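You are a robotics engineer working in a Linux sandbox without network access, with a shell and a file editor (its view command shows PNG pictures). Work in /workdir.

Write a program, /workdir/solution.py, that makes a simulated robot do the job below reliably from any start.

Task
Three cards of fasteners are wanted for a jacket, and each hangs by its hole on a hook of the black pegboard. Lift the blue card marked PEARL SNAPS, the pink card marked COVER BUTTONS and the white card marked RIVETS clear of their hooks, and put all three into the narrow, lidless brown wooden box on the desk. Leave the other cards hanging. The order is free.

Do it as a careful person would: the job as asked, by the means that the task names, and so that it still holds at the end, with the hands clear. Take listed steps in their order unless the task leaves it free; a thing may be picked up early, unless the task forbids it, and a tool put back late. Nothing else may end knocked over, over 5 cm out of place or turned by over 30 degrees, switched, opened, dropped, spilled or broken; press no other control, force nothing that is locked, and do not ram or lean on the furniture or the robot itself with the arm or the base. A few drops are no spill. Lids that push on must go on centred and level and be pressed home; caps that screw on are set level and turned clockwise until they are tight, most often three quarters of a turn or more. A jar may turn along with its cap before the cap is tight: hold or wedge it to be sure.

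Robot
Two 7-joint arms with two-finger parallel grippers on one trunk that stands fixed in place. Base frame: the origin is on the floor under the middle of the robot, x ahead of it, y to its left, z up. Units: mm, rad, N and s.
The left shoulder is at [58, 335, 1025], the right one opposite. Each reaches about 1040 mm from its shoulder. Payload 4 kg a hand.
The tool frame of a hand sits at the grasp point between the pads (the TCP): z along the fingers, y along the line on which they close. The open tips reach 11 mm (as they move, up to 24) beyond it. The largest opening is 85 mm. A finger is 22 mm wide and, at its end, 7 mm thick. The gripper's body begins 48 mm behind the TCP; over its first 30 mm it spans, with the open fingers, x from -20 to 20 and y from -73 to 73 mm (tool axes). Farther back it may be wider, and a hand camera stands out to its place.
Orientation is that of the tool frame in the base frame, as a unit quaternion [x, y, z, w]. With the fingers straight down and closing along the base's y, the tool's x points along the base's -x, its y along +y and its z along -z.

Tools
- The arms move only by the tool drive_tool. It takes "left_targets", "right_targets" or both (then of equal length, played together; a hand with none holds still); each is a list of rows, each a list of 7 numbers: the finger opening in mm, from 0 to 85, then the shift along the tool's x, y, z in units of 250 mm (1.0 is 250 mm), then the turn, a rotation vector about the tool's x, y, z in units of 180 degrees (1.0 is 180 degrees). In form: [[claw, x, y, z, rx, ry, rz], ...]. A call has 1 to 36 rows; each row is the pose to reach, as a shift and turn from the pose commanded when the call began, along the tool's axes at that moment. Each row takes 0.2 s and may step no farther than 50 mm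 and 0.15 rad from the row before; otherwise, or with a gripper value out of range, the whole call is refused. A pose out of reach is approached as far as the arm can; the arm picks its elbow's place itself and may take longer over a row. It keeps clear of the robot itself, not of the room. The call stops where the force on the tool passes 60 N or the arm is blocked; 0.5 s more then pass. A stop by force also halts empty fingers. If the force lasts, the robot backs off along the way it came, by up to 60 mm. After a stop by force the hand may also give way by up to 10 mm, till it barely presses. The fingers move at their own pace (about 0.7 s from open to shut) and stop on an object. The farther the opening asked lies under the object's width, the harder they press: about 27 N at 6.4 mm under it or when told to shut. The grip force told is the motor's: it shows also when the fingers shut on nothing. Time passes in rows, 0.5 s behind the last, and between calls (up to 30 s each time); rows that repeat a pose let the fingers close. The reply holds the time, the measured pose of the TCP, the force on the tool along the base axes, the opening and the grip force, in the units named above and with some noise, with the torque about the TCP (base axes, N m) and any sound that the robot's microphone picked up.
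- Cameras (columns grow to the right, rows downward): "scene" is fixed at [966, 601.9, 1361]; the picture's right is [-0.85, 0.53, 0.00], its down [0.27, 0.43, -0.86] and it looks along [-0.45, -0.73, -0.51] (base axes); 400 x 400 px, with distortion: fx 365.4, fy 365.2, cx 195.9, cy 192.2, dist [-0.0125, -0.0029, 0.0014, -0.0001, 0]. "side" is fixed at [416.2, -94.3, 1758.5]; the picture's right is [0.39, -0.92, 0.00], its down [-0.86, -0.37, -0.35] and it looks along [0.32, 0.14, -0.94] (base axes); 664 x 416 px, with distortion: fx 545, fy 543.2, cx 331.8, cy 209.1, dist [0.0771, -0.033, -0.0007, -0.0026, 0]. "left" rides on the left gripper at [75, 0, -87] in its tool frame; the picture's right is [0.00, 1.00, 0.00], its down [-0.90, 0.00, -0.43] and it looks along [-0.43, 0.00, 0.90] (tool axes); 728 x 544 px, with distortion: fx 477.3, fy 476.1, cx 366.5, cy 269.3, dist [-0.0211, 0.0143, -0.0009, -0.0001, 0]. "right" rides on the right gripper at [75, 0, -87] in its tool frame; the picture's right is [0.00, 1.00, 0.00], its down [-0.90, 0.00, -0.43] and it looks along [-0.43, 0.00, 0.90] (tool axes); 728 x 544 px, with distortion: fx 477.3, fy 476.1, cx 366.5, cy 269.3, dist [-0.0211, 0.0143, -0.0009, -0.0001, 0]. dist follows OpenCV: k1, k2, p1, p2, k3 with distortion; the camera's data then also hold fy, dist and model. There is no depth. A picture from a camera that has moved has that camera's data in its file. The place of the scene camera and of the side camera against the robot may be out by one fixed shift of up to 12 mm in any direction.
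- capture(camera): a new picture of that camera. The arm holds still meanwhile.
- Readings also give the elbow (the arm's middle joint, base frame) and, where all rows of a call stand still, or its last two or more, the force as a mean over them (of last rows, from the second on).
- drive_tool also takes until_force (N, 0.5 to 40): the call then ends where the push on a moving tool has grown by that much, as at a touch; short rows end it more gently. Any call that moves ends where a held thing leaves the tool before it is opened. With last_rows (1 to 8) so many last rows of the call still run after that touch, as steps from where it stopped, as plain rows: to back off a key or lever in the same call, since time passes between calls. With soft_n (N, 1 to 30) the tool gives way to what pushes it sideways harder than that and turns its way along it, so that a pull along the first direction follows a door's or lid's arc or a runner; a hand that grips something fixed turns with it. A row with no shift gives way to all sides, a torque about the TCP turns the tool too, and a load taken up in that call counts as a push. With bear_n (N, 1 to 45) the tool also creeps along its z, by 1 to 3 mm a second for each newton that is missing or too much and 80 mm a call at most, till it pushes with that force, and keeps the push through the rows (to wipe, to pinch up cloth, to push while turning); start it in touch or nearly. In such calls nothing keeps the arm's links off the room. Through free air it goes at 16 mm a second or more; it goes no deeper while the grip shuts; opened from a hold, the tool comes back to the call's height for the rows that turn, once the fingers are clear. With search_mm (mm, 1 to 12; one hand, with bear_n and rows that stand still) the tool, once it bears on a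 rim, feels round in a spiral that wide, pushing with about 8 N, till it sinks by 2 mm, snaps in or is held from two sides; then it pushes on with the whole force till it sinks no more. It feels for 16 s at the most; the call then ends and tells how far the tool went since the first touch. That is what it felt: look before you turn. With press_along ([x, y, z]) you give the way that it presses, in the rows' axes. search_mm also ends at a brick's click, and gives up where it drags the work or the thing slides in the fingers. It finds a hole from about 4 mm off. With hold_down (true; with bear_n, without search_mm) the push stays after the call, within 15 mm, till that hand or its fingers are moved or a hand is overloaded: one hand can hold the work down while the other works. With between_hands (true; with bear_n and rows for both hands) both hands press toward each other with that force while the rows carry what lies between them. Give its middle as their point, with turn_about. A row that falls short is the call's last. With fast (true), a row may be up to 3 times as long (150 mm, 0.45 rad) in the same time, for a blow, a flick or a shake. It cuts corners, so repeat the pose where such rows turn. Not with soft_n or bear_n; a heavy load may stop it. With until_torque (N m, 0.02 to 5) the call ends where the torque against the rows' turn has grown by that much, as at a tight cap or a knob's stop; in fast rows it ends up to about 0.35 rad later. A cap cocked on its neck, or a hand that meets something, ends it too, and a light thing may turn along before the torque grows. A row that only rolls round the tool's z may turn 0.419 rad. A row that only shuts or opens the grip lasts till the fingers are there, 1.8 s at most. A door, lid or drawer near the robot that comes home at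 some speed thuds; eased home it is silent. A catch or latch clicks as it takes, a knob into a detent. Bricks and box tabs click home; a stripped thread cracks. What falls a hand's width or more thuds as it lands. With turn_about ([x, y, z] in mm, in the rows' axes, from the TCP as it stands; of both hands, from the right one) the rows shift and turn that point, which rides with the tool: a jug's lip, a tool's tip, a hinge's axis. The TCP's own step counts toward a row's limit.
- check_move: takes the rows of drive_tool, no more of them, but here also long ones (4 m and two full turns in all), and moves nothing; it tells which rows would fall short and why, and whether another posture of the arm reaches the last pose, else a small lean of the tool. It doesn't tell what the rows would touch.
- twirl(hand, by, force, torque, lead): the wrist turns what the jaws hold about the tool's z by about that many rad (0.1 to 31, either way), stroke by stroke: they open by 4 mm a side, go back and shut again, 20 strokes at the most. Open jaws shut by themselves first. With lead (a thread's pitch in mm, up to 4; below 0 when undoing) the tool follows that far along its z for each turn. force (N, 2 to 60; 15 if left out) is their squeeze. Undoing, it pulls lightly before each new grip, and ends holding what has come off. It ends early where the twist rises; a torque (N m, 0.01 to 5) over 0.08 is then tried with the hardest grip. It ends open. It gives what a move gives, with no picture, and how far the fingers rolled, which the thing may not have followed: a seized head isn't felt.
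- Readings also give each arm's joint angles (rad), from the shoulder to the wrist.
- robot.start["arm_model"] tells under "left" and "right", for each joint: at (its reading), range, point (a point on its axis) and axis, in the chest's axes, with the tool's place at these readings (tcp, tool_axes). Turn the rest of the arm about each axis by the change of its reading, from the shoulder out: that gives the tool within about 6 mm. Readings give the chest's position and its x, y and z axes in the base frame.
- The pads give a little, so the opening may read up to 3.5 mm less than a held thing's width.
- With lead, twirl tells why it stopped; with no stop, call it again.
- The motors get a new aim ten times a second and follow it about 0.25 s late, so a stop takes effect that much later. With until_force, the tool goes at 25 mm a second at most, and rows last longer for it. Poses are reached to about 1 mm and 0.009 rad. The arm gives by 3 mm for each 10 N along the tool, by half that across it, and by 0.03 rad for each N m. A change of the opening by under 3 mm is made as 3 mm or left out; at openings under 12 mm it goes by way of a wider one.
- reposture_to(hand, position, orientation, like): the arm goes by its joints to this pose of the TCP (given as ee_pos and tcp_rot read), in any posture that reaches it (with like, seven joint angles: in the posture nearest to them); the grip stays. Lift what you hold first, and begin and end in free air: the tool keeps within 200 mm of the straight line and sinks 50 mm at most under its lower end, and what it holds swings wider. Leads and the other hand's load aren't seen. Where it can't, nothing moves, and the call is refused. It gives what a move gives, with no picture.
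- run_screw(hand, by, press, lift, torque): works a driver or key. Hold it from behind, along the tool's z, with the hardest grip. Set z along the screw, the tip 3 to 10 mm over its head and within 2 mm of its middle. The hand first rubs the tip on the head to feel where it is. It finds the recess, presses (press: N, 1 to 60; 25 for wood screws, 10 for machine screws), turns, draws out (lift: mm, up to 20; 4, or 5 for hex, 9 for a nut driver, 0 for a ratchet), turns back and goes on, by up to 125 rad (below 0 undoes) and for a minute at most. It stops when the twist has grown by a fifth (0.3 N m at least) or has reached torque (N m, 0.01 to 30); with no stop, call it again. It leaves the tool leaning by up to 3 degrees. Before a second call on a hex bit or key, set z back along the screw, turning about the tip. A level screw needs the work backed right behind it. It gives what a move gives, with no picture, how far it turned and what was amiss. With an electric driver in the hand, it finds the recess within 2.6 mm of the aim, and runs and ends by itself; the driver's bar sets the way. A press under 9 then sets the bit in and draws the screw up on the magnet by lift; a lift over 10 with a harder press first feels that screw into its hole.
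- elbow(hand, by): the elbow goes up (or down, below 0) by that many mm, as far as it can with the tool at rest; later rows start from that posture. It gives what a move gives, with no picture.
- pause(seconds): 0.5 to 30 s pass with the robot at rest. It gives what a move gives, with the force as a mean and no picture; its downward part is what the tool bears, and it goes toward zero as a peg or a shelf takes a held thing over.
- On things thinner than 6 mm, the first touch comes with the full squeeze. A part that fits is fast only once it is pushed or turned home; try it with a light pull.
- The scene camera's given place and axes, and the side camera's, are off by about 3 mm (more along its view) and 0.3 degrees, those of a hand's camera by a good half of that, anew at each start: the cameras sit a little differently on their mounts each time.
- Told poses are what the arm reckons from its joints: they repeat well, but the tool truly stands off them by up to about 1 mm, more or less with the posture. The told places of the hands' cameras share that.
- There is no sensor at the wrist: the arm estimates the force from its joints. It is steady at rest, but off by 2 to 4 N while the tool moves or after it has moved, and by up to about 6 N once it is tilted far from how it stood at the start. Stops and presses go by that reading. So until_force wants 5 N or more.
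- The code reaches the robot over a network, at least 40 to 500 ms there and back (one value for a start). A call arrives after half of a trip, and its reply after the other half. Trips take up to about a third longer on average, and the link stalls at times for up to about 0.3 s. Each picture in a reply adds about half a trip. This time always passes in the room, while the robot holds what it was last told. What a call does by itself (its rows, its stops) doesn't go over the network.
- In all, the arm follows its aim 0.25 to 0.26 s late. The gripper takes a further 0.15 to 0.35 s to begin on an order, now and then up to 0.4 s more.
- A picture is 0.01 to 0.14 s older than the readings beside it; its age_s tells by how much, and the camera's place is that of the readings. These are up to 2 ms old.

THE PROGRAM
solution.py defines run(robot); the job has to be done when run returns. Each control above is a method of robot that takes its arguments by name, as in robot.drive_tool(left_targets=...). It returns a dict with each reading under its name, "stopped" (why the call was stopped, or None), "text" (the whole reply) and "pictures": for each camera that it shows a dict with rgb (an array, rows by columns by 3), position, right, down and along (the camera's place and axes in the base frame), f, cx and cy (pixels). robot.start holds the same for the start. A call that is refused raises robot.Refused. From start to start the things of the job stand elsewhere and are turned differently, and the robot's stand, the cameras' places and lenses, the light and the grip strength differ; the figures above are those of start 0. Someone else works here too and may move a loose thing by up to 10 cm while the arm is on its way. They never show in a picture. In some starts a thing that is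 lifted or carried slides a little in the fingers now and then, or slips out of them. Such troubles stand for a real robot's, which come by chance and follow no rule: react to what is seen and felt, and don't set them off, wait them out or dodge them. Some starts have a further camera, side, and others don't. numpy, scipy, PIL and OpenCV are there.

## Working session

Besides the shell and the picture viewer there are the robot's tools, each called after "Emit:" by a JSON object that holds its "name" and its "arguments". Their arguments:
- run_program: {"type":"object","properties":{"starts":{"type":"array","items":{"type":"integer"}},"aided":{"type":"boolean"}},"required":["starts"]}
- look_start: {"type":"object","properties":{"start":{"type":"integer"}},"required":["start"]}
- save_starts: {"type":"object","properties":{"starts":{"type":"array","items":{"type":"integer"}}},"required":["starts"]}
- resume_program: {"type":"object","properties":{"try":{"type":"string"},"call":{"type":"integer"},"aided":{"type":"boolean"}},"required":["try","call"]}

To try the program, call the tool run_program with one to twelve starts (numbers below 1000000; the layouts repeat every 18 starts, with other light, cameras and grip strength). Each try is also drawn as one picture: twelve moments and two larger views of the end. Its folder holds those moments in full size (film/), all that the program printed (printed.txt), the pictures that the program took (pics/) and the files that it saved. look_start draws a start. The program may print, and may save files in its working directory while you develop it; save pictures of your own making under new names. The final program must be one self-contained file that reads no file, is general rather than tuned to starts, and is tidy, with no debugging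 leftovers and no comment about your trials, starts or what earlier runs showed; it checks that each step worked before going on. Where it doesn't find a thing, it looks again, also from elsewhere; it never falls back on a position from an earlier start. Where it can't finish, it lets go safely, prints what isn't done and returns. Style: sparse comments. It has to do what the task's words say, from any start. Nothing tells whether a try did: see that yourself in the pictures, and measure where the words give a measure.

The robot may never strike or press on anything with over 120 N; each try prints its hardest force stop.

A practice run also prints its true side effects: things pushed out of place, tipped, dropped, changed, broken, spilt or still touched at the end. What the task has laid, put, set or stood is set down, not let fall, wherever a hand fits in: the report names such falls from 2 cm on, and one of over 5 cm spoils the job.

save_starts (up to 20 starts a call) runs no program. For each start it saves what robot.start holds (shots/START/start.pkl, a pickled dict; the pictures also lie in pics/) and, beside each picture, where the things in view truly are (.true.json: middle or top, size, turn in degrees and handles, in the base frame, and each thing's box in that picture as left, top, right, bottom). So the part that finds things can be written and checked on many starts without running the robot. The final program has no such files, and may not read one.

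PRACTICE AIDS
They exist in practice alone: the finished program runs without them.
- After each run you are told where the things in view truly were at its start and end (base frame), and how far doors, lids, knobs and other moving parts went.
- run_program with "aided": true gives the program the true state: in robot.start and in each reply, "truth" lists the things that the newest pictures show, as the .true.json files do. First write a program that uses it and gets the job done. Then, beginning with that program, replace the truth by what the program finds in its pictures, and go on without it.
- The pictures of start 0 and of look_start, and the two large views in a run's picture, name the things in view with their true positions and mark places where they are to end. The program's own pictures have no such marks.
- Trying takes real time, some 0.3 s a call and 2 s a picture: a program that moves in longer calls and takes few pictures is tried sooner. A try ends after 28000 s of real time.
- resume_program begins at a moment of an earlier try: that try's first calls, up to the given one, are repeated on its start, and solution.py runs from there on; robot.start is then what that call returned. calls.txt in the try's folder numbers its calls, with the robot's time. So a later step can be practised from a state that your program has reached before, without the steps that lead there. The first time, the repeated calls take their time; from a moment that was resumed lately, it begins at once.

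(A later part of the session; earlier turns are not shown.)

```bash
cd /workdir && for r in 520 523 526; do echo == $r; grep -E '^ *[0-9]+ +(fallen|regrip|slide|laying|held|inside|bring|HACK|box|TRUE|stopped|card )' runs/030_start$r/log.txt | sed -e "s/array//g; s/  */ /g; s/Laying//" | cut -c1-125 | uniq | head -64; done
```

```text
== 520
 6 box guess [761.99 -11.32 793.5 ] 0.5
 8 box True [755.64 -6.24 793.5 ] 0.68 ('err', ([-9.13, 0.83, 0.15]))
 11 card [ 676.02 -324.14 1011. ] [ 0. -0.86 0. ] [ 0.28 0. 26.5 ] [-0.71 0.71 0. ] ('err', ([1.49, 0. , 1.32]))
 11 held [-30.48 0. 31.33] [ 0. -0. 0.57] ('true', ([-29.86, -0.5 , 31.79]))
 12 laying (way=1, side=1, lean_deg=20, tilt_deg=0, along=0) 36.0
 12 HACK drop at [-337.71 8.62 303.85] box [-280.72 -267.5 195.14]
 12 bring trouble the hand did not get where it should
 15 fallen 3 0.78 [-365.56 -292.65 300.99] [-0.11 -0.08 0.99] ('err', ([1.09, 3.35, 1.94]), 762, 775, [760.0, 769.0])
 15 regrip None None 90 406.0
 15 slide False [([-365.56, 300.99]), ([-365.56, 380.99]), ([-202.72, 380.99])]
 16 slide False [([-365.56, 300.99]), ([-365.56, 400.99]), ([-202.72, 400.99])]
 16 slide False [([-365.56, 300.99]), ([-365.56, 420.99]), ([-202.72, 420.99])]
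 16 slide False [([-365.56, 300.99]), ([-365.56, 440.99]), ([-202.72, 440.99])]
 16 slide False [([-365.56, 300.99]), ([-365.56, 460.99]), ([-202.72, 460.99])]
 16 slide True [([-365.56, 300.99]), ([-202.72, 300.99])]
 17 stopped in row 9 (right hand): the force on the tool changed by as much as was asked; the commanded pose now lies on the 
 17 TRUE BOX MOVED [764. -10. 793.5] [760. -36. 793.5] 46.06
 20 fallen 3 0.62 [-255.93 -289.04 322.03] [-0.08 -0.07 0.99] ('err', ([ 1.09, 10.96, -1.7 ]), 765, 779, [760.0, 763.0])
 20 regrip None None 90 402.0
 20 slide True [([-255.93, 322.03]), ([-202.72, 322.03])]
 21 stopped in row 9 (right hand): the force on the tool changed by as much as was asked; the commanded pose now lies on the 
 21 TRUE BOX MOVED [760. -36. 793.5] [760. -43. 793.5] 13.63
 23 fallen 3 0.41 [-221.54 -284.92 322.12] [-0.22 0.01 0.98] ('err', ([-5.52, 15.08, -4.42]), 762, 791, [760.0, 763.0])
 24 regrip [38.23 57.95 0. ] [-0.85 -0.53 0. ] 90 404.0
 25 held [14.39 0. 58.13] [ 0. -0. -9.17] ('true', ([14.26, 1.08, 59.55]))
 26 box True [760.54 -44.44 793.5 ] 0.73 ('err', ([ 0.62, -1.41, -1.17]))
 27 box True [760.71 -42.15 793.5 ] 0.66 ('err', ([ 0.66, 0.89, -0.44]))
 28 laying (way=-1, side=1, lean_deg=20, tilt_deg=0, along=0) 47.64
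 28 held None None ('true', ([ 8.97, -0.01, 62.37]))
 28 stopped in row 20 (right hand): the force on the tool changed by as much as was asked; the commanded pose now lies on the
 29 box True [760.31 -42.12 793.5 ] 0.6 ('err', ([ 0.26, 0.89, -0.26]))
 29 inside PEARL SNAPS [1.41 0.68] [0.87 1.27]
 30 card [ 769.67 -219.7 1011.55] [ 0. -0.08 0. ] [ 0.12 0. 35. ] [-0.7 0.71 0. ] ('err', ([0.73, 0.55, 1.15]))
 30 held [-28.48 -0. 24.83] [ 0. -0. 2.86] ('true', ([-29.01, -0.35, 26.05]))
 31 laying (way=-1, side=1, lean_deg=20, tilt_deg=0, along=12) 53.52
 31 HACK drop at [-122.22 -96.15 201.21] box [-118.56 -268.05 167.36]
 31 bring trouble the hand did not get where it should
 33 fallen 3 0.81 [-148.69 -229.99 170.14] [-0.06 0.02 1. ] ('err', ([0.59, 3.56, 2.04]), 829, 835, [827.0, 830.0])
 34 regrip None None 70 410.0
 34 bring trouble it has fallen where it can't be picked up
 36 fallen 3 0.81 [-148.82 -230. 170.24] [-0.07 0.02 1. ] ('err', ([0.46, 3.55, 2.14]), 829, 834, [827.0, 830.0])
 36 regrip None None 70 410.0
 36 bring trouble it has fallen where it can't be picked up
 39 fallen 3 0.81 [-148.95 -229.96 170.18] [-0.07 0.02 1. ] ('err', ([0.32, 3.59, 2.09]), 829, 835, [827.0, 830.0])
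 39 regrip None None 70 410.0
 39 bring trouble it has fallen where it can't be picked up
 41 fallen 3 0.81 [-148.74 -230.04 170.18] [-0.06 0.03 1. ] ('err', ([0.53, 3.51, 2.09]), 829, 834, [827.0, 830.0])
 41 regrip None None 70 410.0
 41 bring trouble it has fallen where it can't be picked up
 44 fallen 3 0.81 [-148.55 -229.95 170.05] [-0.06 0.02 1. ] ('err', ([0.72, 3.6 , 1.96]), 829, 835, [827.0, 830.0])
 44 regrip None None 70 412.0
 44 bring trouble it has fallen where it can't be picked up
 46 card [ 862.77 -114.64 1011.93] [0. 0.17 0. ] [ 0.15 0. 44. ] [-0.7 0.71 0. ] ('err', ([ 0.62, -0.07, 1.12]))
 46 held [-25.98 0. 24.33] [ 0. -0. 1.15] ('true', ([-26.16, 0.57, 25.06]))
 47 laying (way=-1, side=1, lean_deg=20, tilt_deg=0, along=0) 47.76
 47 HACK drop at [ 33.37 -138.49 171.66] box [ 21.99 -268.43 167.27]
 47 bring trouble the hand did not get where it should
 49 fallen 3 0.22 [ 46.5 -231.28 207.12] [-0.99 0.08 -0.1 ] ('err', ([20.56, 45.65, 37.15]), 764, 897, [768.0, 803.0])
 52 fallen 3 0.26 [ -26.33 -291.34 439.91] [-0.2 0.13 0.97] ('err', ([-52.27, -14.41, 269.94]), 762, 779, [768.0, 803.0])
 53 box True [760.74 -41.65 793.5 ] 0.47 ('err', ([ 0.67, 1.39, -0.03]))
 54 box False [759.81 -42.1 793.5 ] 0.47 ('err', ([-0.24, 0.89, -0.03]))
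 55 box True [760.35 -41.87 793.5 ] 0.45 ('err', ([ 0.29, 1.15, -0.42]))
 56 box False [736.95 -40.86 793.5 ] 0.31 ('err', ([-23.13, 0.93, -0.01]))
 57 box False [869.55 64.4 793.5 ] 0.17 ('err', ([103.78, 112.98, -12.63]))
== 523
 4 box guess [733.72 -74.33 793.5 ] 0.64
 5 box True [735.15 -75.49 793.5 ] 0.74 ('err', ([ 1.99, 1.69, -0.57]))
 9 card [ 641.7 -359.81 1010.4 ] [ 0. -0.45 0. ] [-0. 0. 27.5] [-0.71 0.7 0. ] ('err', ([ 0.07, -0.6 , 0.35]))
 9 held [-30.98 0. 26.33] [-0. 0. -2.87] ('true', ([-31.36, 0.85, 26.29]))
 9 laying (way=1, side=1, lean_deg=20, tilt_deg=0, along=0) 34.17
 9 HACK drop at [-280.96 -88.95 211.7 ] box [-267.59 -266.9 161.54]
 9 bring trouble the hand did not get where it should
 12 fallen 3 0.86 [-306.43 -228.65 167.09] [-0.05 0.03 1. ] ('err', ([ 1.73, 3.74, -1.12]), 829, 835, [827.0, 830.0])
 12 regrip None None 78 376.0
 12 bring trouble it has fallen where it can't be picked up
 15 fallen 3 0.85 [-306.55 -228.84 167.12] [-0.04 0.03 1. ] ('err', ([ 1.6 , 3.56, -1.09]), 829, 834, [827.0, 830.0])
 15 regrip None None 78 410.0
 15 bring trouble it has fallen where it can't be picked up
 18 fallen 3 0.86 [-306.71 -228.92 166.94] [-0.04 0.03 1. ] ('err', ([ 1.44, 3.47, -1.27]), 829, 834, [827.0, 830.0])
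 18 regrip None None 78 374.0
 18 bring trouble it has fallen where it can't be picked up
 20 fallen 3 0.86 [-306.42 -228.89 167.29] [-0.04 0.03 1. ] ('err', ([ 1.73, 3.51, -0.92]), 829, 834, [827.0, 830.0])
 20 regrip None None 78 412.0
 20 bring trouble it has fallen where it can't be picked up
 23 fallen 3 0.85 [-306.58 -229.11 167.03] [-0.04 0.03 1. ] ('err', ([ 1.57, 3.28, -1.18]), 829, 834, [827.0, 830.0])
 23 regrip None None 78 410.0
 23 bring trouble it has fallen where it can't be picked up
 25 card [ 735.74 -255.61 1010.93] [ 0. -0.59 0. ] [ 0.24 0. 35.5 ] [-0.7 0.71 0. ] ('err', ([ 0.61, -0.07, -0.24]))
 25 held [-26.98 -0. 23.33] [0. 0. 1.72] ('true', ([-27.75, 1.54, 23.46]))
 25 laying (way=1, side=1, lean_deg=20, tilt_deg=0, along=0) 34.09
 25 HACK drop at [-127.64 -106.35 204.32] box [-126.25 -267.43 163.73]
 25 bring trouble the hand did not get where it should
 28 fallen 3 0.75 [-137.44 -227.27 172.29] [-0.07 0.06 1. ] ('err', ([ 1.04, 2.66, -1.12]), 828, 839, [830.0, 833.0])
 29 regrip [34.22 73.97 0. ] [-0.44 -0.9 0. ] 78 414.0
 30 held [ 3.67 0. 81.49] [ 0. -0. 0.] ('true', ([ 4.98, 1.11, 81.81]))
 30 laying (way=1, side=1, lean_deg=32, tilt_deg=-14, along=0) 120.63
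 32 box True [735.41 -75.32 793.5 ] 0.54 ('err', ([ 1.9 , 1.99, -0.59]))
 32 laying (way=1, side=1, lean_deg=32, tilt_deg=-14, along=0) 118.23
 32 stopped in row 14 (right hand): the force on the tool changed by as much as was asked; the commanded pose now lies on the
 33 box True [735.63 -75.36 793.5 ] 0.46 ('err', ([ 2. , 2.19, -0.57]))
 34 box False [735.63 -75.36 793.5 ] 0.42 ('err', ([ 2. , 2.19, -0.57]))
 36 box True [735. -75.31 793.5 ] 0.46 ('err', ([ 1.79, 1.59, -0.59]))
 37 box False [736.15 -75.22 793.5 ] 0.57 ('err', ([ 1.99, 2.72, -0.85]))
 38 box True [735.52 -75.17 793.5 ] 0.47 ('err', ([ 1.78, 2.13, -0.59]))
 39 box False [675.52 41.96 793.5 ] 0.17 ('err', ([-126.88, -25.51, 22.44]))
 39 bring trouble the wooden box was not found
 39 held [ 0.67 0. 81.49] [-0. -0. -2.29] ('true', ([ 2.15, -1.49, 82.37]))
 40 laying (way=1, side=1, lean_deg=32, tilt_deg=-14, along=-12) 124.78
 40 stopped in row 12 (right hand): the force on the tool changed by as much as was asked; the commanded pose now lies on the
 41 box True [735.41 -75.32 793.5 ] 0.48 ('err', ([ 1.9 , 1.99, -0.59]))
 42 box False [736.02 -75.26 793.5 ] 0.45 ('err', ([ 2. , 2.59, -0.57]))
 43 box True [735.53 -75.39 793.5 ] 0.46 ('err', ([ 2. , 2.09, -0.57]))
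 44 box False [736.09 -74.8 793.5 ] 0.58 ('err', ([ 1.58, 2.78, -0.59]))
 45 box True [735.35 -75.51 793.5 ] 0.46 ('err', ([ 2.07, 1.88, -0.59]))
 46 box False [834.5 15.58 793.5 ] 0.15 ('err', ([-60.26, 121.23, 2.46]))
 46 bring trouble the wooden box was not found
 46 held [-8.33 0. 83.99] [-0. -0. -6.88] ('true', ([-7.7 , -0.93, 84.68]))
 46 bring trouble the hand can't reach into the box
 46 held [-8.83 0. 83.99] [ 0. -0. -0.57] ('true', ([-7.7 , -0.93, 84.68]))
 47 bring trouble the hand can't reach into the box
 47 held [-8.33 0. 83.99] [ 0. -0. 0.57] ('true', ([-7.7 , -0.93, 84.68]))
 47 bring trouble the hand can't reach into the box
== 526
 7 box guess [749.59 -25.02 793.5 ] 0.73
 8 box True [750.43 -24.72 793.5 ] 0.88 ('err', ([ 1.74, 1.03, -0.44]))
 11 card [ 641.69 -358.9 1011.29] [ 0. -1.85 0. ] [ 0.31 0. 29.5 ] [-0.71 0.71 0. ] ('err', ([-0.56, 0.29, 0.99]))
 11 held [-28.98 0. 27.33] [-0. -0. -2.87] ('true', ([-30.75, 0.12, 25.74]))
 12 laying (way=1, side=1, lean_deg=20, tilt_deg=0, along=0) 44.41
 12 HACK drop at [-310.66 -84.4 220.68] box [-313.01 -267.79 188.67]
 12 bring trouble the hand did not get where it should
 14 fallen 3 0.82 [-292.31 -230.77 162.48] [-0.03 0.03 1. ] ('err', ([-0.34, 2.51, 2.68]), 829, 832, [827.0, 830.0])
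 15 regrip [28.22 66.97 0. ] [-0.44 -0.9 0. ] 124 434.0
 16 held [ 4.5 0. 72.06] [ 0. -0. 0.] ('true', ([ 2.04, -0.26, 73.4 ]))
 16 laying (way=1, side=1, lean_deg=32, tilt_deg=-14, along=-12) 135.79
 18 box True [750.24 -25.1 793.5 ] 0.85 ('err', ([ 1.45, 1.34, -0.44]))
 18 inside PEARL SNAPS [1.62 0.59] [0.97 1.16]
 19 card [ 735.09 -254.3 1011.99] [ 0. -1.15 0. ] [ 0.12 0. 34.5 ] [-0.71 0.71 0. ] ('err', ([0.14, 0.99, 1.14]))
 19 held [-26.48 0. 25.83] [0. 0. 2.86] ('true', ([-28.12, -0.1 , 24.05]))
 20 laying (way=1, side=1, lean_deg=20, tilt_deg=0, along=0) 45.43
 20 HACK drop at [-218.99 -71.97 212.52] box [-172.65 -268.49 186.46]
 20 bring trouble the hand did not get where it should
 20 fallen 3 0.0 None None 
 21 box True [750.15 -25.13 793.5 ] 0.87 ('err', ([ 1.45, 1.44, -0.44]))
 21 inside COVER BUTTONS [0.97 1.16] [0.97 1.15]
 21 fallen 3 0.0 None None 
 22 fallen 3 0.0 None None 
 22 box True [750.47 -24.5 793.5 ] 0.86 ('err', ([ 1.94, 0.93, -0.44]))
 22 inside COVER BUTTONS [0.97 1.16] [0.97 1.16]
 23 fallen 3 0.0 None None 
 24 box True [750.15 -25.13 793.5 ] 0.86 ('err', ([ 1.45, 1.44, -0.44]))
 24 inside COVER BUTTONS [0.97 1.16] [0.96 1.16]
 24 fallen 3 0.0 None None 
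 25 box True [750.43 -24.72 793.5 ] 0.89 ('err', ([ 1.74, 1.03, -0.44]))
 25 inside COVER BUTTONS [0.97 1.16] [0.97 1.15]
 25 fallen 3 0.0 None None 
 26 fallen 3 0.0 None None 
 27 box True [750.43 -24.72 793.5 ] 0.86 ('err', ([ 1.74, 1.03, -0.44]))
 27 inside COVER BUTTONS [0.97 1.16] [0.97 1.16]
 28 card [ 828.19 -149.57 1012.39] [ 0. -1.5 0. ] [-0.15 0. 42.5 ] [-0.71 0.71 0. ] ('err', ([0.27, 0.39, 0.87]))
 28 held [-25.48 0. 23.83] [0. 0. 2.86] ('true', ([-27.23, 1.13, 23.06]))
 29 laying (way=1, side=1, lean_deg=20, tilt_deg=0, along=0) 45.54
 29 HACK drop at [-49.1 -48.54 189.49] box [ -33.56 -268.89 185.74]
 29 bring trouble the hand did not get where it should
 32 fallen 3 0.67 [ -50.35 -230.34 192.45] [-0.09 -0.03 1. ] ('err', ([ 3.22, 16.05, 4.5 ]), 828, 836, [793.0, 839.0])
 32 regrip None None 124 430.0
 32 bring trouble it has fallen where it can't be picked up
 34 fallen 3 0.66 [ -51.06 -231.16 191.99] [-0.07 -0.02 1. ] ('err', ([ 2.51, 15.23, 4.04]), 829, 834, [793.0, 839.0])
 35 regrip None None 124 430.0
 35 bring trouble it has fallen where it can't be picked up
 37 fallen 3 0.66 [ -51.79 -239.05 191.21] [-0.29 -0.1 0.95] ('err', ([1.78, 7.33, 3.25]), 812, 835, [793.0, 839.0])
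 37 regrip None None 124 430.0
 37 bring trouble it has fallen where it can't be picked up
 40 fallen 3 0.67 [ -50.45 -230.37 192.63] [-0.09 -0.03 1. ] ('err', ([ 3.12, 16.02, 4.67]), 828, 836, [793.0, 839.0])
 40 regrip None None 124 430.0
 40 bring trouble it has fallen where it can't be picked up
 42 fallen 3 0.67 [ -51.79 -238.86 191.22] [-0.32 -0.11 0.94] ('err', ([1.77, 7.53, 3.26]), 811, 836, [793.0, 839.0])
 42 regrip None None 124 428.0
 42 bring trouble it has fallen where it can't be picked up
```

```bash
cd /workdir; ls; ls src dev; wc -l src/*.py; grep -n "clutter" src/*.py
```

```text
build.py
dev
pics
runs
shots
solution.py
src
start0
truth.jsonl
dev:
base.py
boxes.py
data.py
dbg.py
drops.py
e1.py
e10.py
e11.py
e12.py
e13.py
e14.py
e15.py
e16.py
e17.py
e2.py
e3.py
e4.py
e5.py
e6.py
e7.py
e8.py
e9.py
f1.txt
f2.txt
f3.txt
fake.py
fake2.py
fake3.py
g.pkl
g1.py
hack1.py
hack2.py
hack2b.py
hack3.py
kin.py
lg.sh
lint.py
m1.py
model.py
mont.py
off.pkl
rnd.py
scenesA.png
scenesB.png
solution_021.py
src_014
src_021
st.py
sum.py
t1.py
t10.py
t11.py
t2.py
t3.py
t4.py
t5.py
t6.py
t7.py
t8.py
t9.py
tools.py
tops.pkl
tops.py
truth.jsonl
v.png
v1.png
why.py

src:
a_head.py
b_robot.py
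c_see.py
d_find.py
e_box.py
e_fallen.py
f_job.py
t_look.py
t_mech.py
z_debug.py
  101 src/a_head.py
  230 src/b_robot.py
  117 src/c_see.py
  155 src/d_find.py
  109 src/e_box.py
  100 src/e_fallen.py
  576 src/f_job.py
   49 src/t_look.py
  102 src/t_mech.py
   37 src/z_debug.py
 1576 total
src/f_job.py:148:        return self.surroundings() + [desk] + (self.clutter() if self.boxes and not self.standing else []), hubs
src/f_job.py:321:    def clutter(self):
src/f_job.py:331:        inner, outer = clearance(balls, box_walls(self.box)), clearance(balls, self.clutter())
```

```bash
cd /workdir; sed -i 's/ + (self.clutter() if self.boxes and not self.standing else \[\]), hubs/, hubs/' src/f_job.py; cat src/a_head.py src/b_robot.py
```

```text
"""Takes three cards off a pegboard by their faces and lays them in a wooden box.

The right hand does the work. The left hand holds its camera over the desk and watches.
Units are mm and rad; names that end in _deg, and arguments of turn(), are degrees.
"""
import itertools
import math
from dataclasses import dataclass

import cv2
import numpy as np
from scipy.optimize import least_squares
from scipy.spatial.transform import Rotation

WANTED = {"PEARL SNAPS": "blue", "COVER BUTTONS": "pink", "RIVETS": "white"}

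CARD = np.array([37.5, 65.0, 1.5])      # half sizes: across, up, through
HOLE_UP = 50.0                          # from a card's middle to the hook it hangs on
HOOK_LENGTH, HOOK_PITCH, ROW_PITCH = 60.0, 140.0, 160.0
BOX = np.array([95.0, 42.5, 33.5])      # half sizes
WALL = 8.0
DESK_HEIGHT = 760.0
UP = np.array([0.0, 0.0, 1.0])


class Trouble(Exception):
    """A step did not work."""


# ---------------------------------------------------------------- geometry

def unit(v):
    v = np.asarray(v, float)
    return v / np.linalg.norm(v)


def turn(axis, deg):
    return Rotation.from_rotvec(unit(axis) * math.radians(deg)).as_matrix()


def rotvec(R):
    return Rotation.from_matrix(R).as_rotvec()


def axes(z, x_hint):
    z = unit(z)
    x = unit(x_hint - z * np.dot(x_hint, z))
    return np.column_stack([x, np.cross(z, x), z])


def wrap(a):
    return (a + math.pi) % (2 * math.pi) - math.pi


@dataclass
class Pose:
    p: np.ndarray
    R: np.ndarray

    def __matmul__(self, other):
        return Pose(self.p + self.R @ other.p, self.R @ other.R)

    def inverse(self):
        return Pose(-self.R.T @ self.p, self.R.T)

    def shifted(self, by):
        return Pose(self.p + by, self.R)

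    def to_world(self, points):
        return np.asarray(points, float) @ self.R.T + self.p

    def to_local(self, points):
        return (np.asarray(points, float) - self.p) @ self.R

    def blend(self, other, t):
        part = Rotation.from_rotvec(rotvec(self.R.T @ other.R) * t).as_matrix()
        return Pose(self.p + (other.p - self.p) * t, self.R @ part)

    def apart(self, other):
        return np.linalg.norm(other.p - self.p), np.linalg.norm(rotvec(self.R.T @ other.R))


def steps(start, poses, mm, rad):
    out = []
    for pose in poses:
        far, angle = start.apart(pose)
        n = max(1, math.ceil(far / mm), math.ceil(angle / rad))
        out += [start.blend(pose, i / n) for i in range(1, n + 1)]
        start = pose
    return out


HAND_CAMERA = Pose(np.array([75.0, 0.0, -87.0]), axes([-0.431, 0, 0.9025], np.array([0.0, 1, 0])))


def aiming(eye, target, top):
    """The tool pose that puts its camera at eye, facing target, with top upward in the picture."""
    along = unit(np.asarray(target, float) - eye)
    return Pose(np.asarray(eye, float), axes(along, np.cross(along, top))) @ HAND_CAMERA.inverse()


# ---------------------------------------------------------------- the robot

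def tip_reach(gap):
    """How far the finger tips stand beyond the TCP at this opening."""
    return math.sqrt(57.5 ** 2 - (gap / 2 - 5.7) ** 2) - 32.9


def beads(a, b, radius, step=8.0):
    a, b = np.array(a, float), np.array(b, float)
    n = int(np.linalg.norm(b - a) / step) + 2
    return np.column_stack([np.linspace(a, b, n), np.full(n, radius)])


def hand_balls(gap):
    """The gripper, its camera and the wrist as balls (x, y, z, radius) in the tool frame."""
    h, tip, t = gap / 2, tip_reach(gap), gap / 85
    knuckle = (55.5 + 6.6 * math.sin(t * math.pi / 2), -64 - 24 * t)
    parts = [beads([0, -20, -72], [0, 20, -72], 20), beads([0, 0, -118], [0, 0, -310], 39, 16),
             beads([81, 0, -99], [81, 0, -100], 21), beads([40, 0, -122], [70, 0, -105], 7)]
    for s in (-1, 1):
        for x in (-7.5, 7.5):
            joint, outer = [x, s * (h + 25), tip - 50], [x, s * knuckle[0], knuckle[1]]
            parts += [beads([x, s * (h + 3.5), tip - 3.5], [x, s * (h + 3.5), tip - 34], 3.6, 6),
                      beads([x, s * (h + 8.5), tip - 10], [x, s * (h + 8.5), tip - 34], 3.6, 6),
                      beads([x, s * (h + 7.5), tip - 41], joint, 7, 6), beads(joint, outer, 7, 6),
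                      beads(outer, [x, s * 31, -86], 8),
                      beads([1.75 * x, s * (h + 7.5), tip - 44], [1.75 * x, s * 13, -77], 6.5)]
        parts += [beads([-43, 7 * s, -90], [-43, 7 * s, -110], 15),
                  beads([58 + 10 * s, -35, -151], [58 + 10 * s, 35, -151], 15, 14)]
    return np.vstack(parts)


def card_balls(pose):
    corners = CARD * [[-1, -1, 0], [1, -1, 0], [1, 1, 0], [-1, 1, 0]]
    return carried(np.vstack([beads(corners[i - 1], corners[i], 1.5, 12) for i in range(4)]), pose)


def card_cover(pose):
    strips = [beads([x, -CARD[1], 0], [x, CARD[1], 0], 7) for x in np.linspace(-CARD[0], CARD[0], 9)]
    return carried(np.vstack(strips), pose)


def carried(balls, pose):
    return np.column_stack([pose.to_world(balls[:, :3]), balls[:, 3]])


def block(frame, corner, opposite):
    a, b = np.array(corner, float), np.array(opposite, float)
    return Pose(frame.to_world((a + b) / 2), frame.R), np.abs(b - a) / 2


def clearance(balls, blocks):
    least = 500.0
    for pose, half in blocks:
        d = np.abs(pose.to_local(balls[:, :3])) - half
        far = np.linalg.norm(np.maximum(d, 0), axis=1) + np.minimum(d.max(axis=1), 0)
        least = min(least, (far - balls[:, 3]).min())
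    return least


class Arm:
    """One arm: its readings, its postures and its moves."""

    SWIVEL = 0.25   # the elbow's lean from straight up, outward

    def __init__(self, robot, side):
        self.robot, self.side = robot, side
        start = robot.start
        model = start["arm_model"][side]
        points = np.array(model["point"]) + start["chest position"]
        self.shoulder = np.array([points[0][0], points[0][1], points[1][2]])
        self.upper = np.linalg.norm(points[3] - points[1])
        self.fore = np.linalg.norm(points[5] - points[3])
        self.wrist = np.linalg.norm(np.array(model["tcp"]) - model["point"][5])
        self.limits = np.array(model["range"], float)
        self.limits[[3, 5], 0] = 0.3, 0.1
        self.mirror = m = 1 if side == "left" else -1
        self.signs = np.array([-m, 1, m, 1, m, 1, m])
        self.held = None        # a pinched card's pose in the tool frame
        self.mount_errors = []
        self.read(start)
        self.aim, self.opening = self.pose, min(85.0, self.gap)

    def read(self, reply):
        def value(name):
            return np.array(reply[f"{self.side}_{name}"], float)
        self.pose = Pose(value("ee_pos"), Rotation.from_quat(value("tcp_rot")).as_matrix())
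        self.gap, self.grip = float(value("finger_gap")), float(value("finger_force"))
        self.joints, self.elbow = value("joint angles"), value("elbow")
        self.force = value("ft_force")  # DEBUG

    def wrist_of(self, pose):
        return pose.p - self.wrist * pose.R[:, 2]

    def reach(self, wrist, swivel):
        """The first four joint angles, the elbow and the forearm's axes for a place of the wrist."""
        far = np.clip(np.linalg.norm(wrist - self.shoulder), self.upper - self.fore + 1, self.upper + self.fore - 1)
        along = (self.upper ** 2 - self.fore ** 2 + far ** 2) / (2 * far)
        out = math.sqrt(self.upper ** 2 - along ** 2)
        ring = axes(wrist - self.shoulder, UP)
        arm = ring @ [out * math.cos(swivel), -self.mirror * out * math.sin(swivel), along]
        R, angles = np.eye(3), []
        for link in (arm, far * ring[:, 2] - arm):
            x, y, z = R.T @ link
            pair = [math.atan2(y, x), math.atan2(math.hypot(x, y), z)]
            if not angles and x < 0:
                pair = [wrap(pair[0] + math.pi), -pair[1]]
            R = R @ Rotation.from_euler("ZY", pair).as_matrix()
            angles += pair
        return angles * self.signs[:4], self.shoulder + arm, R

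    def posture(self, pose):
        """The joint angles and the elbow for a tool pose."""
        angles, elbow, R = self.reach(self.wrist_of(pose), self.SWIVEL)
        last = Rotation.from_matrix(R.T @ pose.R * [-1, -1, 1]).as_euler("ZYZ")
        return np.append(angles, last * self.signs[4:]), elbow

    def tool_at(self, wrist, swivel, angles):
        """The tool's pose for a place of the wrist and the last three joint angles."""
        R = self.reach(wrist, swivel)[2] @ Rotation.from_euler("ZYZ", angles * self.signs[4:]).as_matrix() * [-1, -1, 1]
        return Pose(wrist + self.wrist * R[:, 2], R)

    def swivel(self):
        x, y, _ = (self.elbow - self.shoulder) @ axes(self.wrist_of(self.pose) - self.shoulder, UP)
        return math.atan2(-self.mirror * y, x)

    def rehearse(self, path, blocks, joints=7):
        """At each pose, how far so many joints stay from their ends and from straight, and the clearance."""
        hand = hand_balls(self.opening)
        if self.held is not None:
            hand = np.vstack([hand, card_balls(self.held)])
        for pose in path:
            angles, elbow = self.posture(pose)
            slack = np.minimum(angles - self.limits[:, 0], self.limits[:, 1] - angles)
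            arm = [beads(self.shoulder, elbow, 60, 50), beads(elbow, self.wrist_of(pose), 55, 50)]
            yield slack[:joints].min(), clearance(np.vstack([carried(hand, pose), *arm]), blocks)

    def rows(self, path, gaps):
        back = self.aim.inverse()
        moves = [back @ pose for pose in path]
        return [[float(gap), *map(float, m.p / 250), *map(float, rotvec(m.R) / math.pi)]
                for m, gap in zip(moves, gaps)]

    def play(self, path, gaps, **options):
        """Drives through the rows; False if the arm was stopped or fell short."""
        while path:
            n = 1
            while n < min(36, len(path)) and self.aim.apart(path[n])[1] < 2.8:
                n += 1
            reply = self.robot.drive_tool(**{f"{self.side}_targets": self.rows(path[:n], gaps[:n])}, **options)
            self.read(reply)
            self.aim, self.opening = path[n - 1], gaps[n - 1]
            far, angle = self.pose.apart(self.aim)
            trace(self.side, reply["t"], self.pose.p, "off %.1f %.3f" % (far, angle), self.joints, "sw %.2f" % self.swivel(), self.force, self.gap, self.grip, reply["stopped"] or "")  # DEBUG
            if reply["stopped"] or "out of reach" in reply["text"] or far > 8 or angle > 0.08:
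                trace(reply["text"].splitlines()[-1])  # DEBUG
                self.aim = self.pose
                return False
            path, gaps = path[n:], gaps[n:]
        return True

    def move(self, *poses, mm=40.0, rad=0.13, gap=None, **options):
        path = steps(self.aim, poses, mm, rad)
        return self.play(path, [self.opening if gap is None else gap] * len(path), **options)

    def fingers(self, gap):
        return self.move(self.aim, gap=gap)

    def routes(self, goal, hubs):
        """Paths to goal on which the wrist goes straight or by way of hubs, while its three joints turn evenly."""
        turned = np.array([[self.swivel(), *self.joints[4:]], [self.SWIVEL, *self.posture(goal)[0][4:]]])
        ways = [([], 0, 1)] + [(via, *span) for via in hubs for span in ((0, 1), (0.3, 1), (0, 0.7))]
        for via, begin, end in ways:
            corners = np.array([self.wrist_of(self.pose), *via, self.wrist_of(goal)])
            legs = np.cumsum([0.0, *(np.linalg.norm(np.diff(corners, axis=0), axis=1) + 1e-3)])

            def at(t):
                swivel, *angles = (np.interp(t, (begin, end), ends) for ends in turned.T)
                return self.tool_at(np.array([np.interp(t * legs[-1], legs, c) for c in corners.T]), swivel, angles)

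            rough = np.linspace(0, 1, 11)
            rows = np.cumsum([0] + [max(at(a).apart(at(b)) / np.array([42, 0.125])) for a, b in zip(rough, rough[1:])])
            times = np.interp(np.linspace(0, rows[-1], math.ceil(rows[-1]) + 1)[1:-1], rows, rough)
            yield steps(self.aim, [*map(at, times), goal], 48, 0.145)

    def route(self, goal, blocks, hubs):
        """A path to goal that the joints allow and that keeps clear of blocks, or None."""
        (slack0, room0), (slack1, room1) = self.rehearse([self.aim, goal], blocks)
        if slack1 < 0.02 or room1 < 4:
            return None
        need_slack = min(0.15, slack0 - 0.05, slack1 - 0.05)
        for path in self.routes(goal, hubs):
            for pose, (slack, room) in zip(path, self.rehearse(path, blocks, 4)):
                need_room = min(30, room0 - 3 + 0.1 * pose.apart(self.aim)[0], room1 - 3 + 0.1 * pose.apart(goal)[0])
                if slack < need_slack or room < need_room:
                    break
            else:
                return path
        return None

    def travel(self, goal, blocks, hubs):
        """Goes to goal in short legs, and after each raises the elbow if it has swung aside."""
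        path = self.route(goal, blocks, hubs)
        if path is None:
            return False
        for leg in np.array_split(path, math.ceil(len(path) / 8)):
            if not self.play(list(leg), [self.opening] * len(leg)):
                return False
            if blocks and not -0.15 < self.swivel() < self.SWIVEL:
                self.read(self.robot.elbow(hand=self.side, by=100))
                trace("elbow", self.side, self.swivel(), self.pose.apart(self.aim))  # DEBUG
        far, angle = self.pose.apart(goal)
        if far > 2 or angle > 0.02:
            self.aim = self.pose
            return self.move(goal)
        return True

    def holds(self):
        return 1.2 < self.gap < 7 and self.grip > 8

    def check_hold(self):
        if not self.holds():
            raise Trouble("it slipped out of the fingers")

    def body(self):
        """The hand and the forearm as balls, where they are now."""
        forearm = beads(self.elbow, self.wrist_of(self.pose), 55, 25)
        return np.vstack([carried(hand_balls(min(85.0, self.gap)), self.pose), forearm])
```

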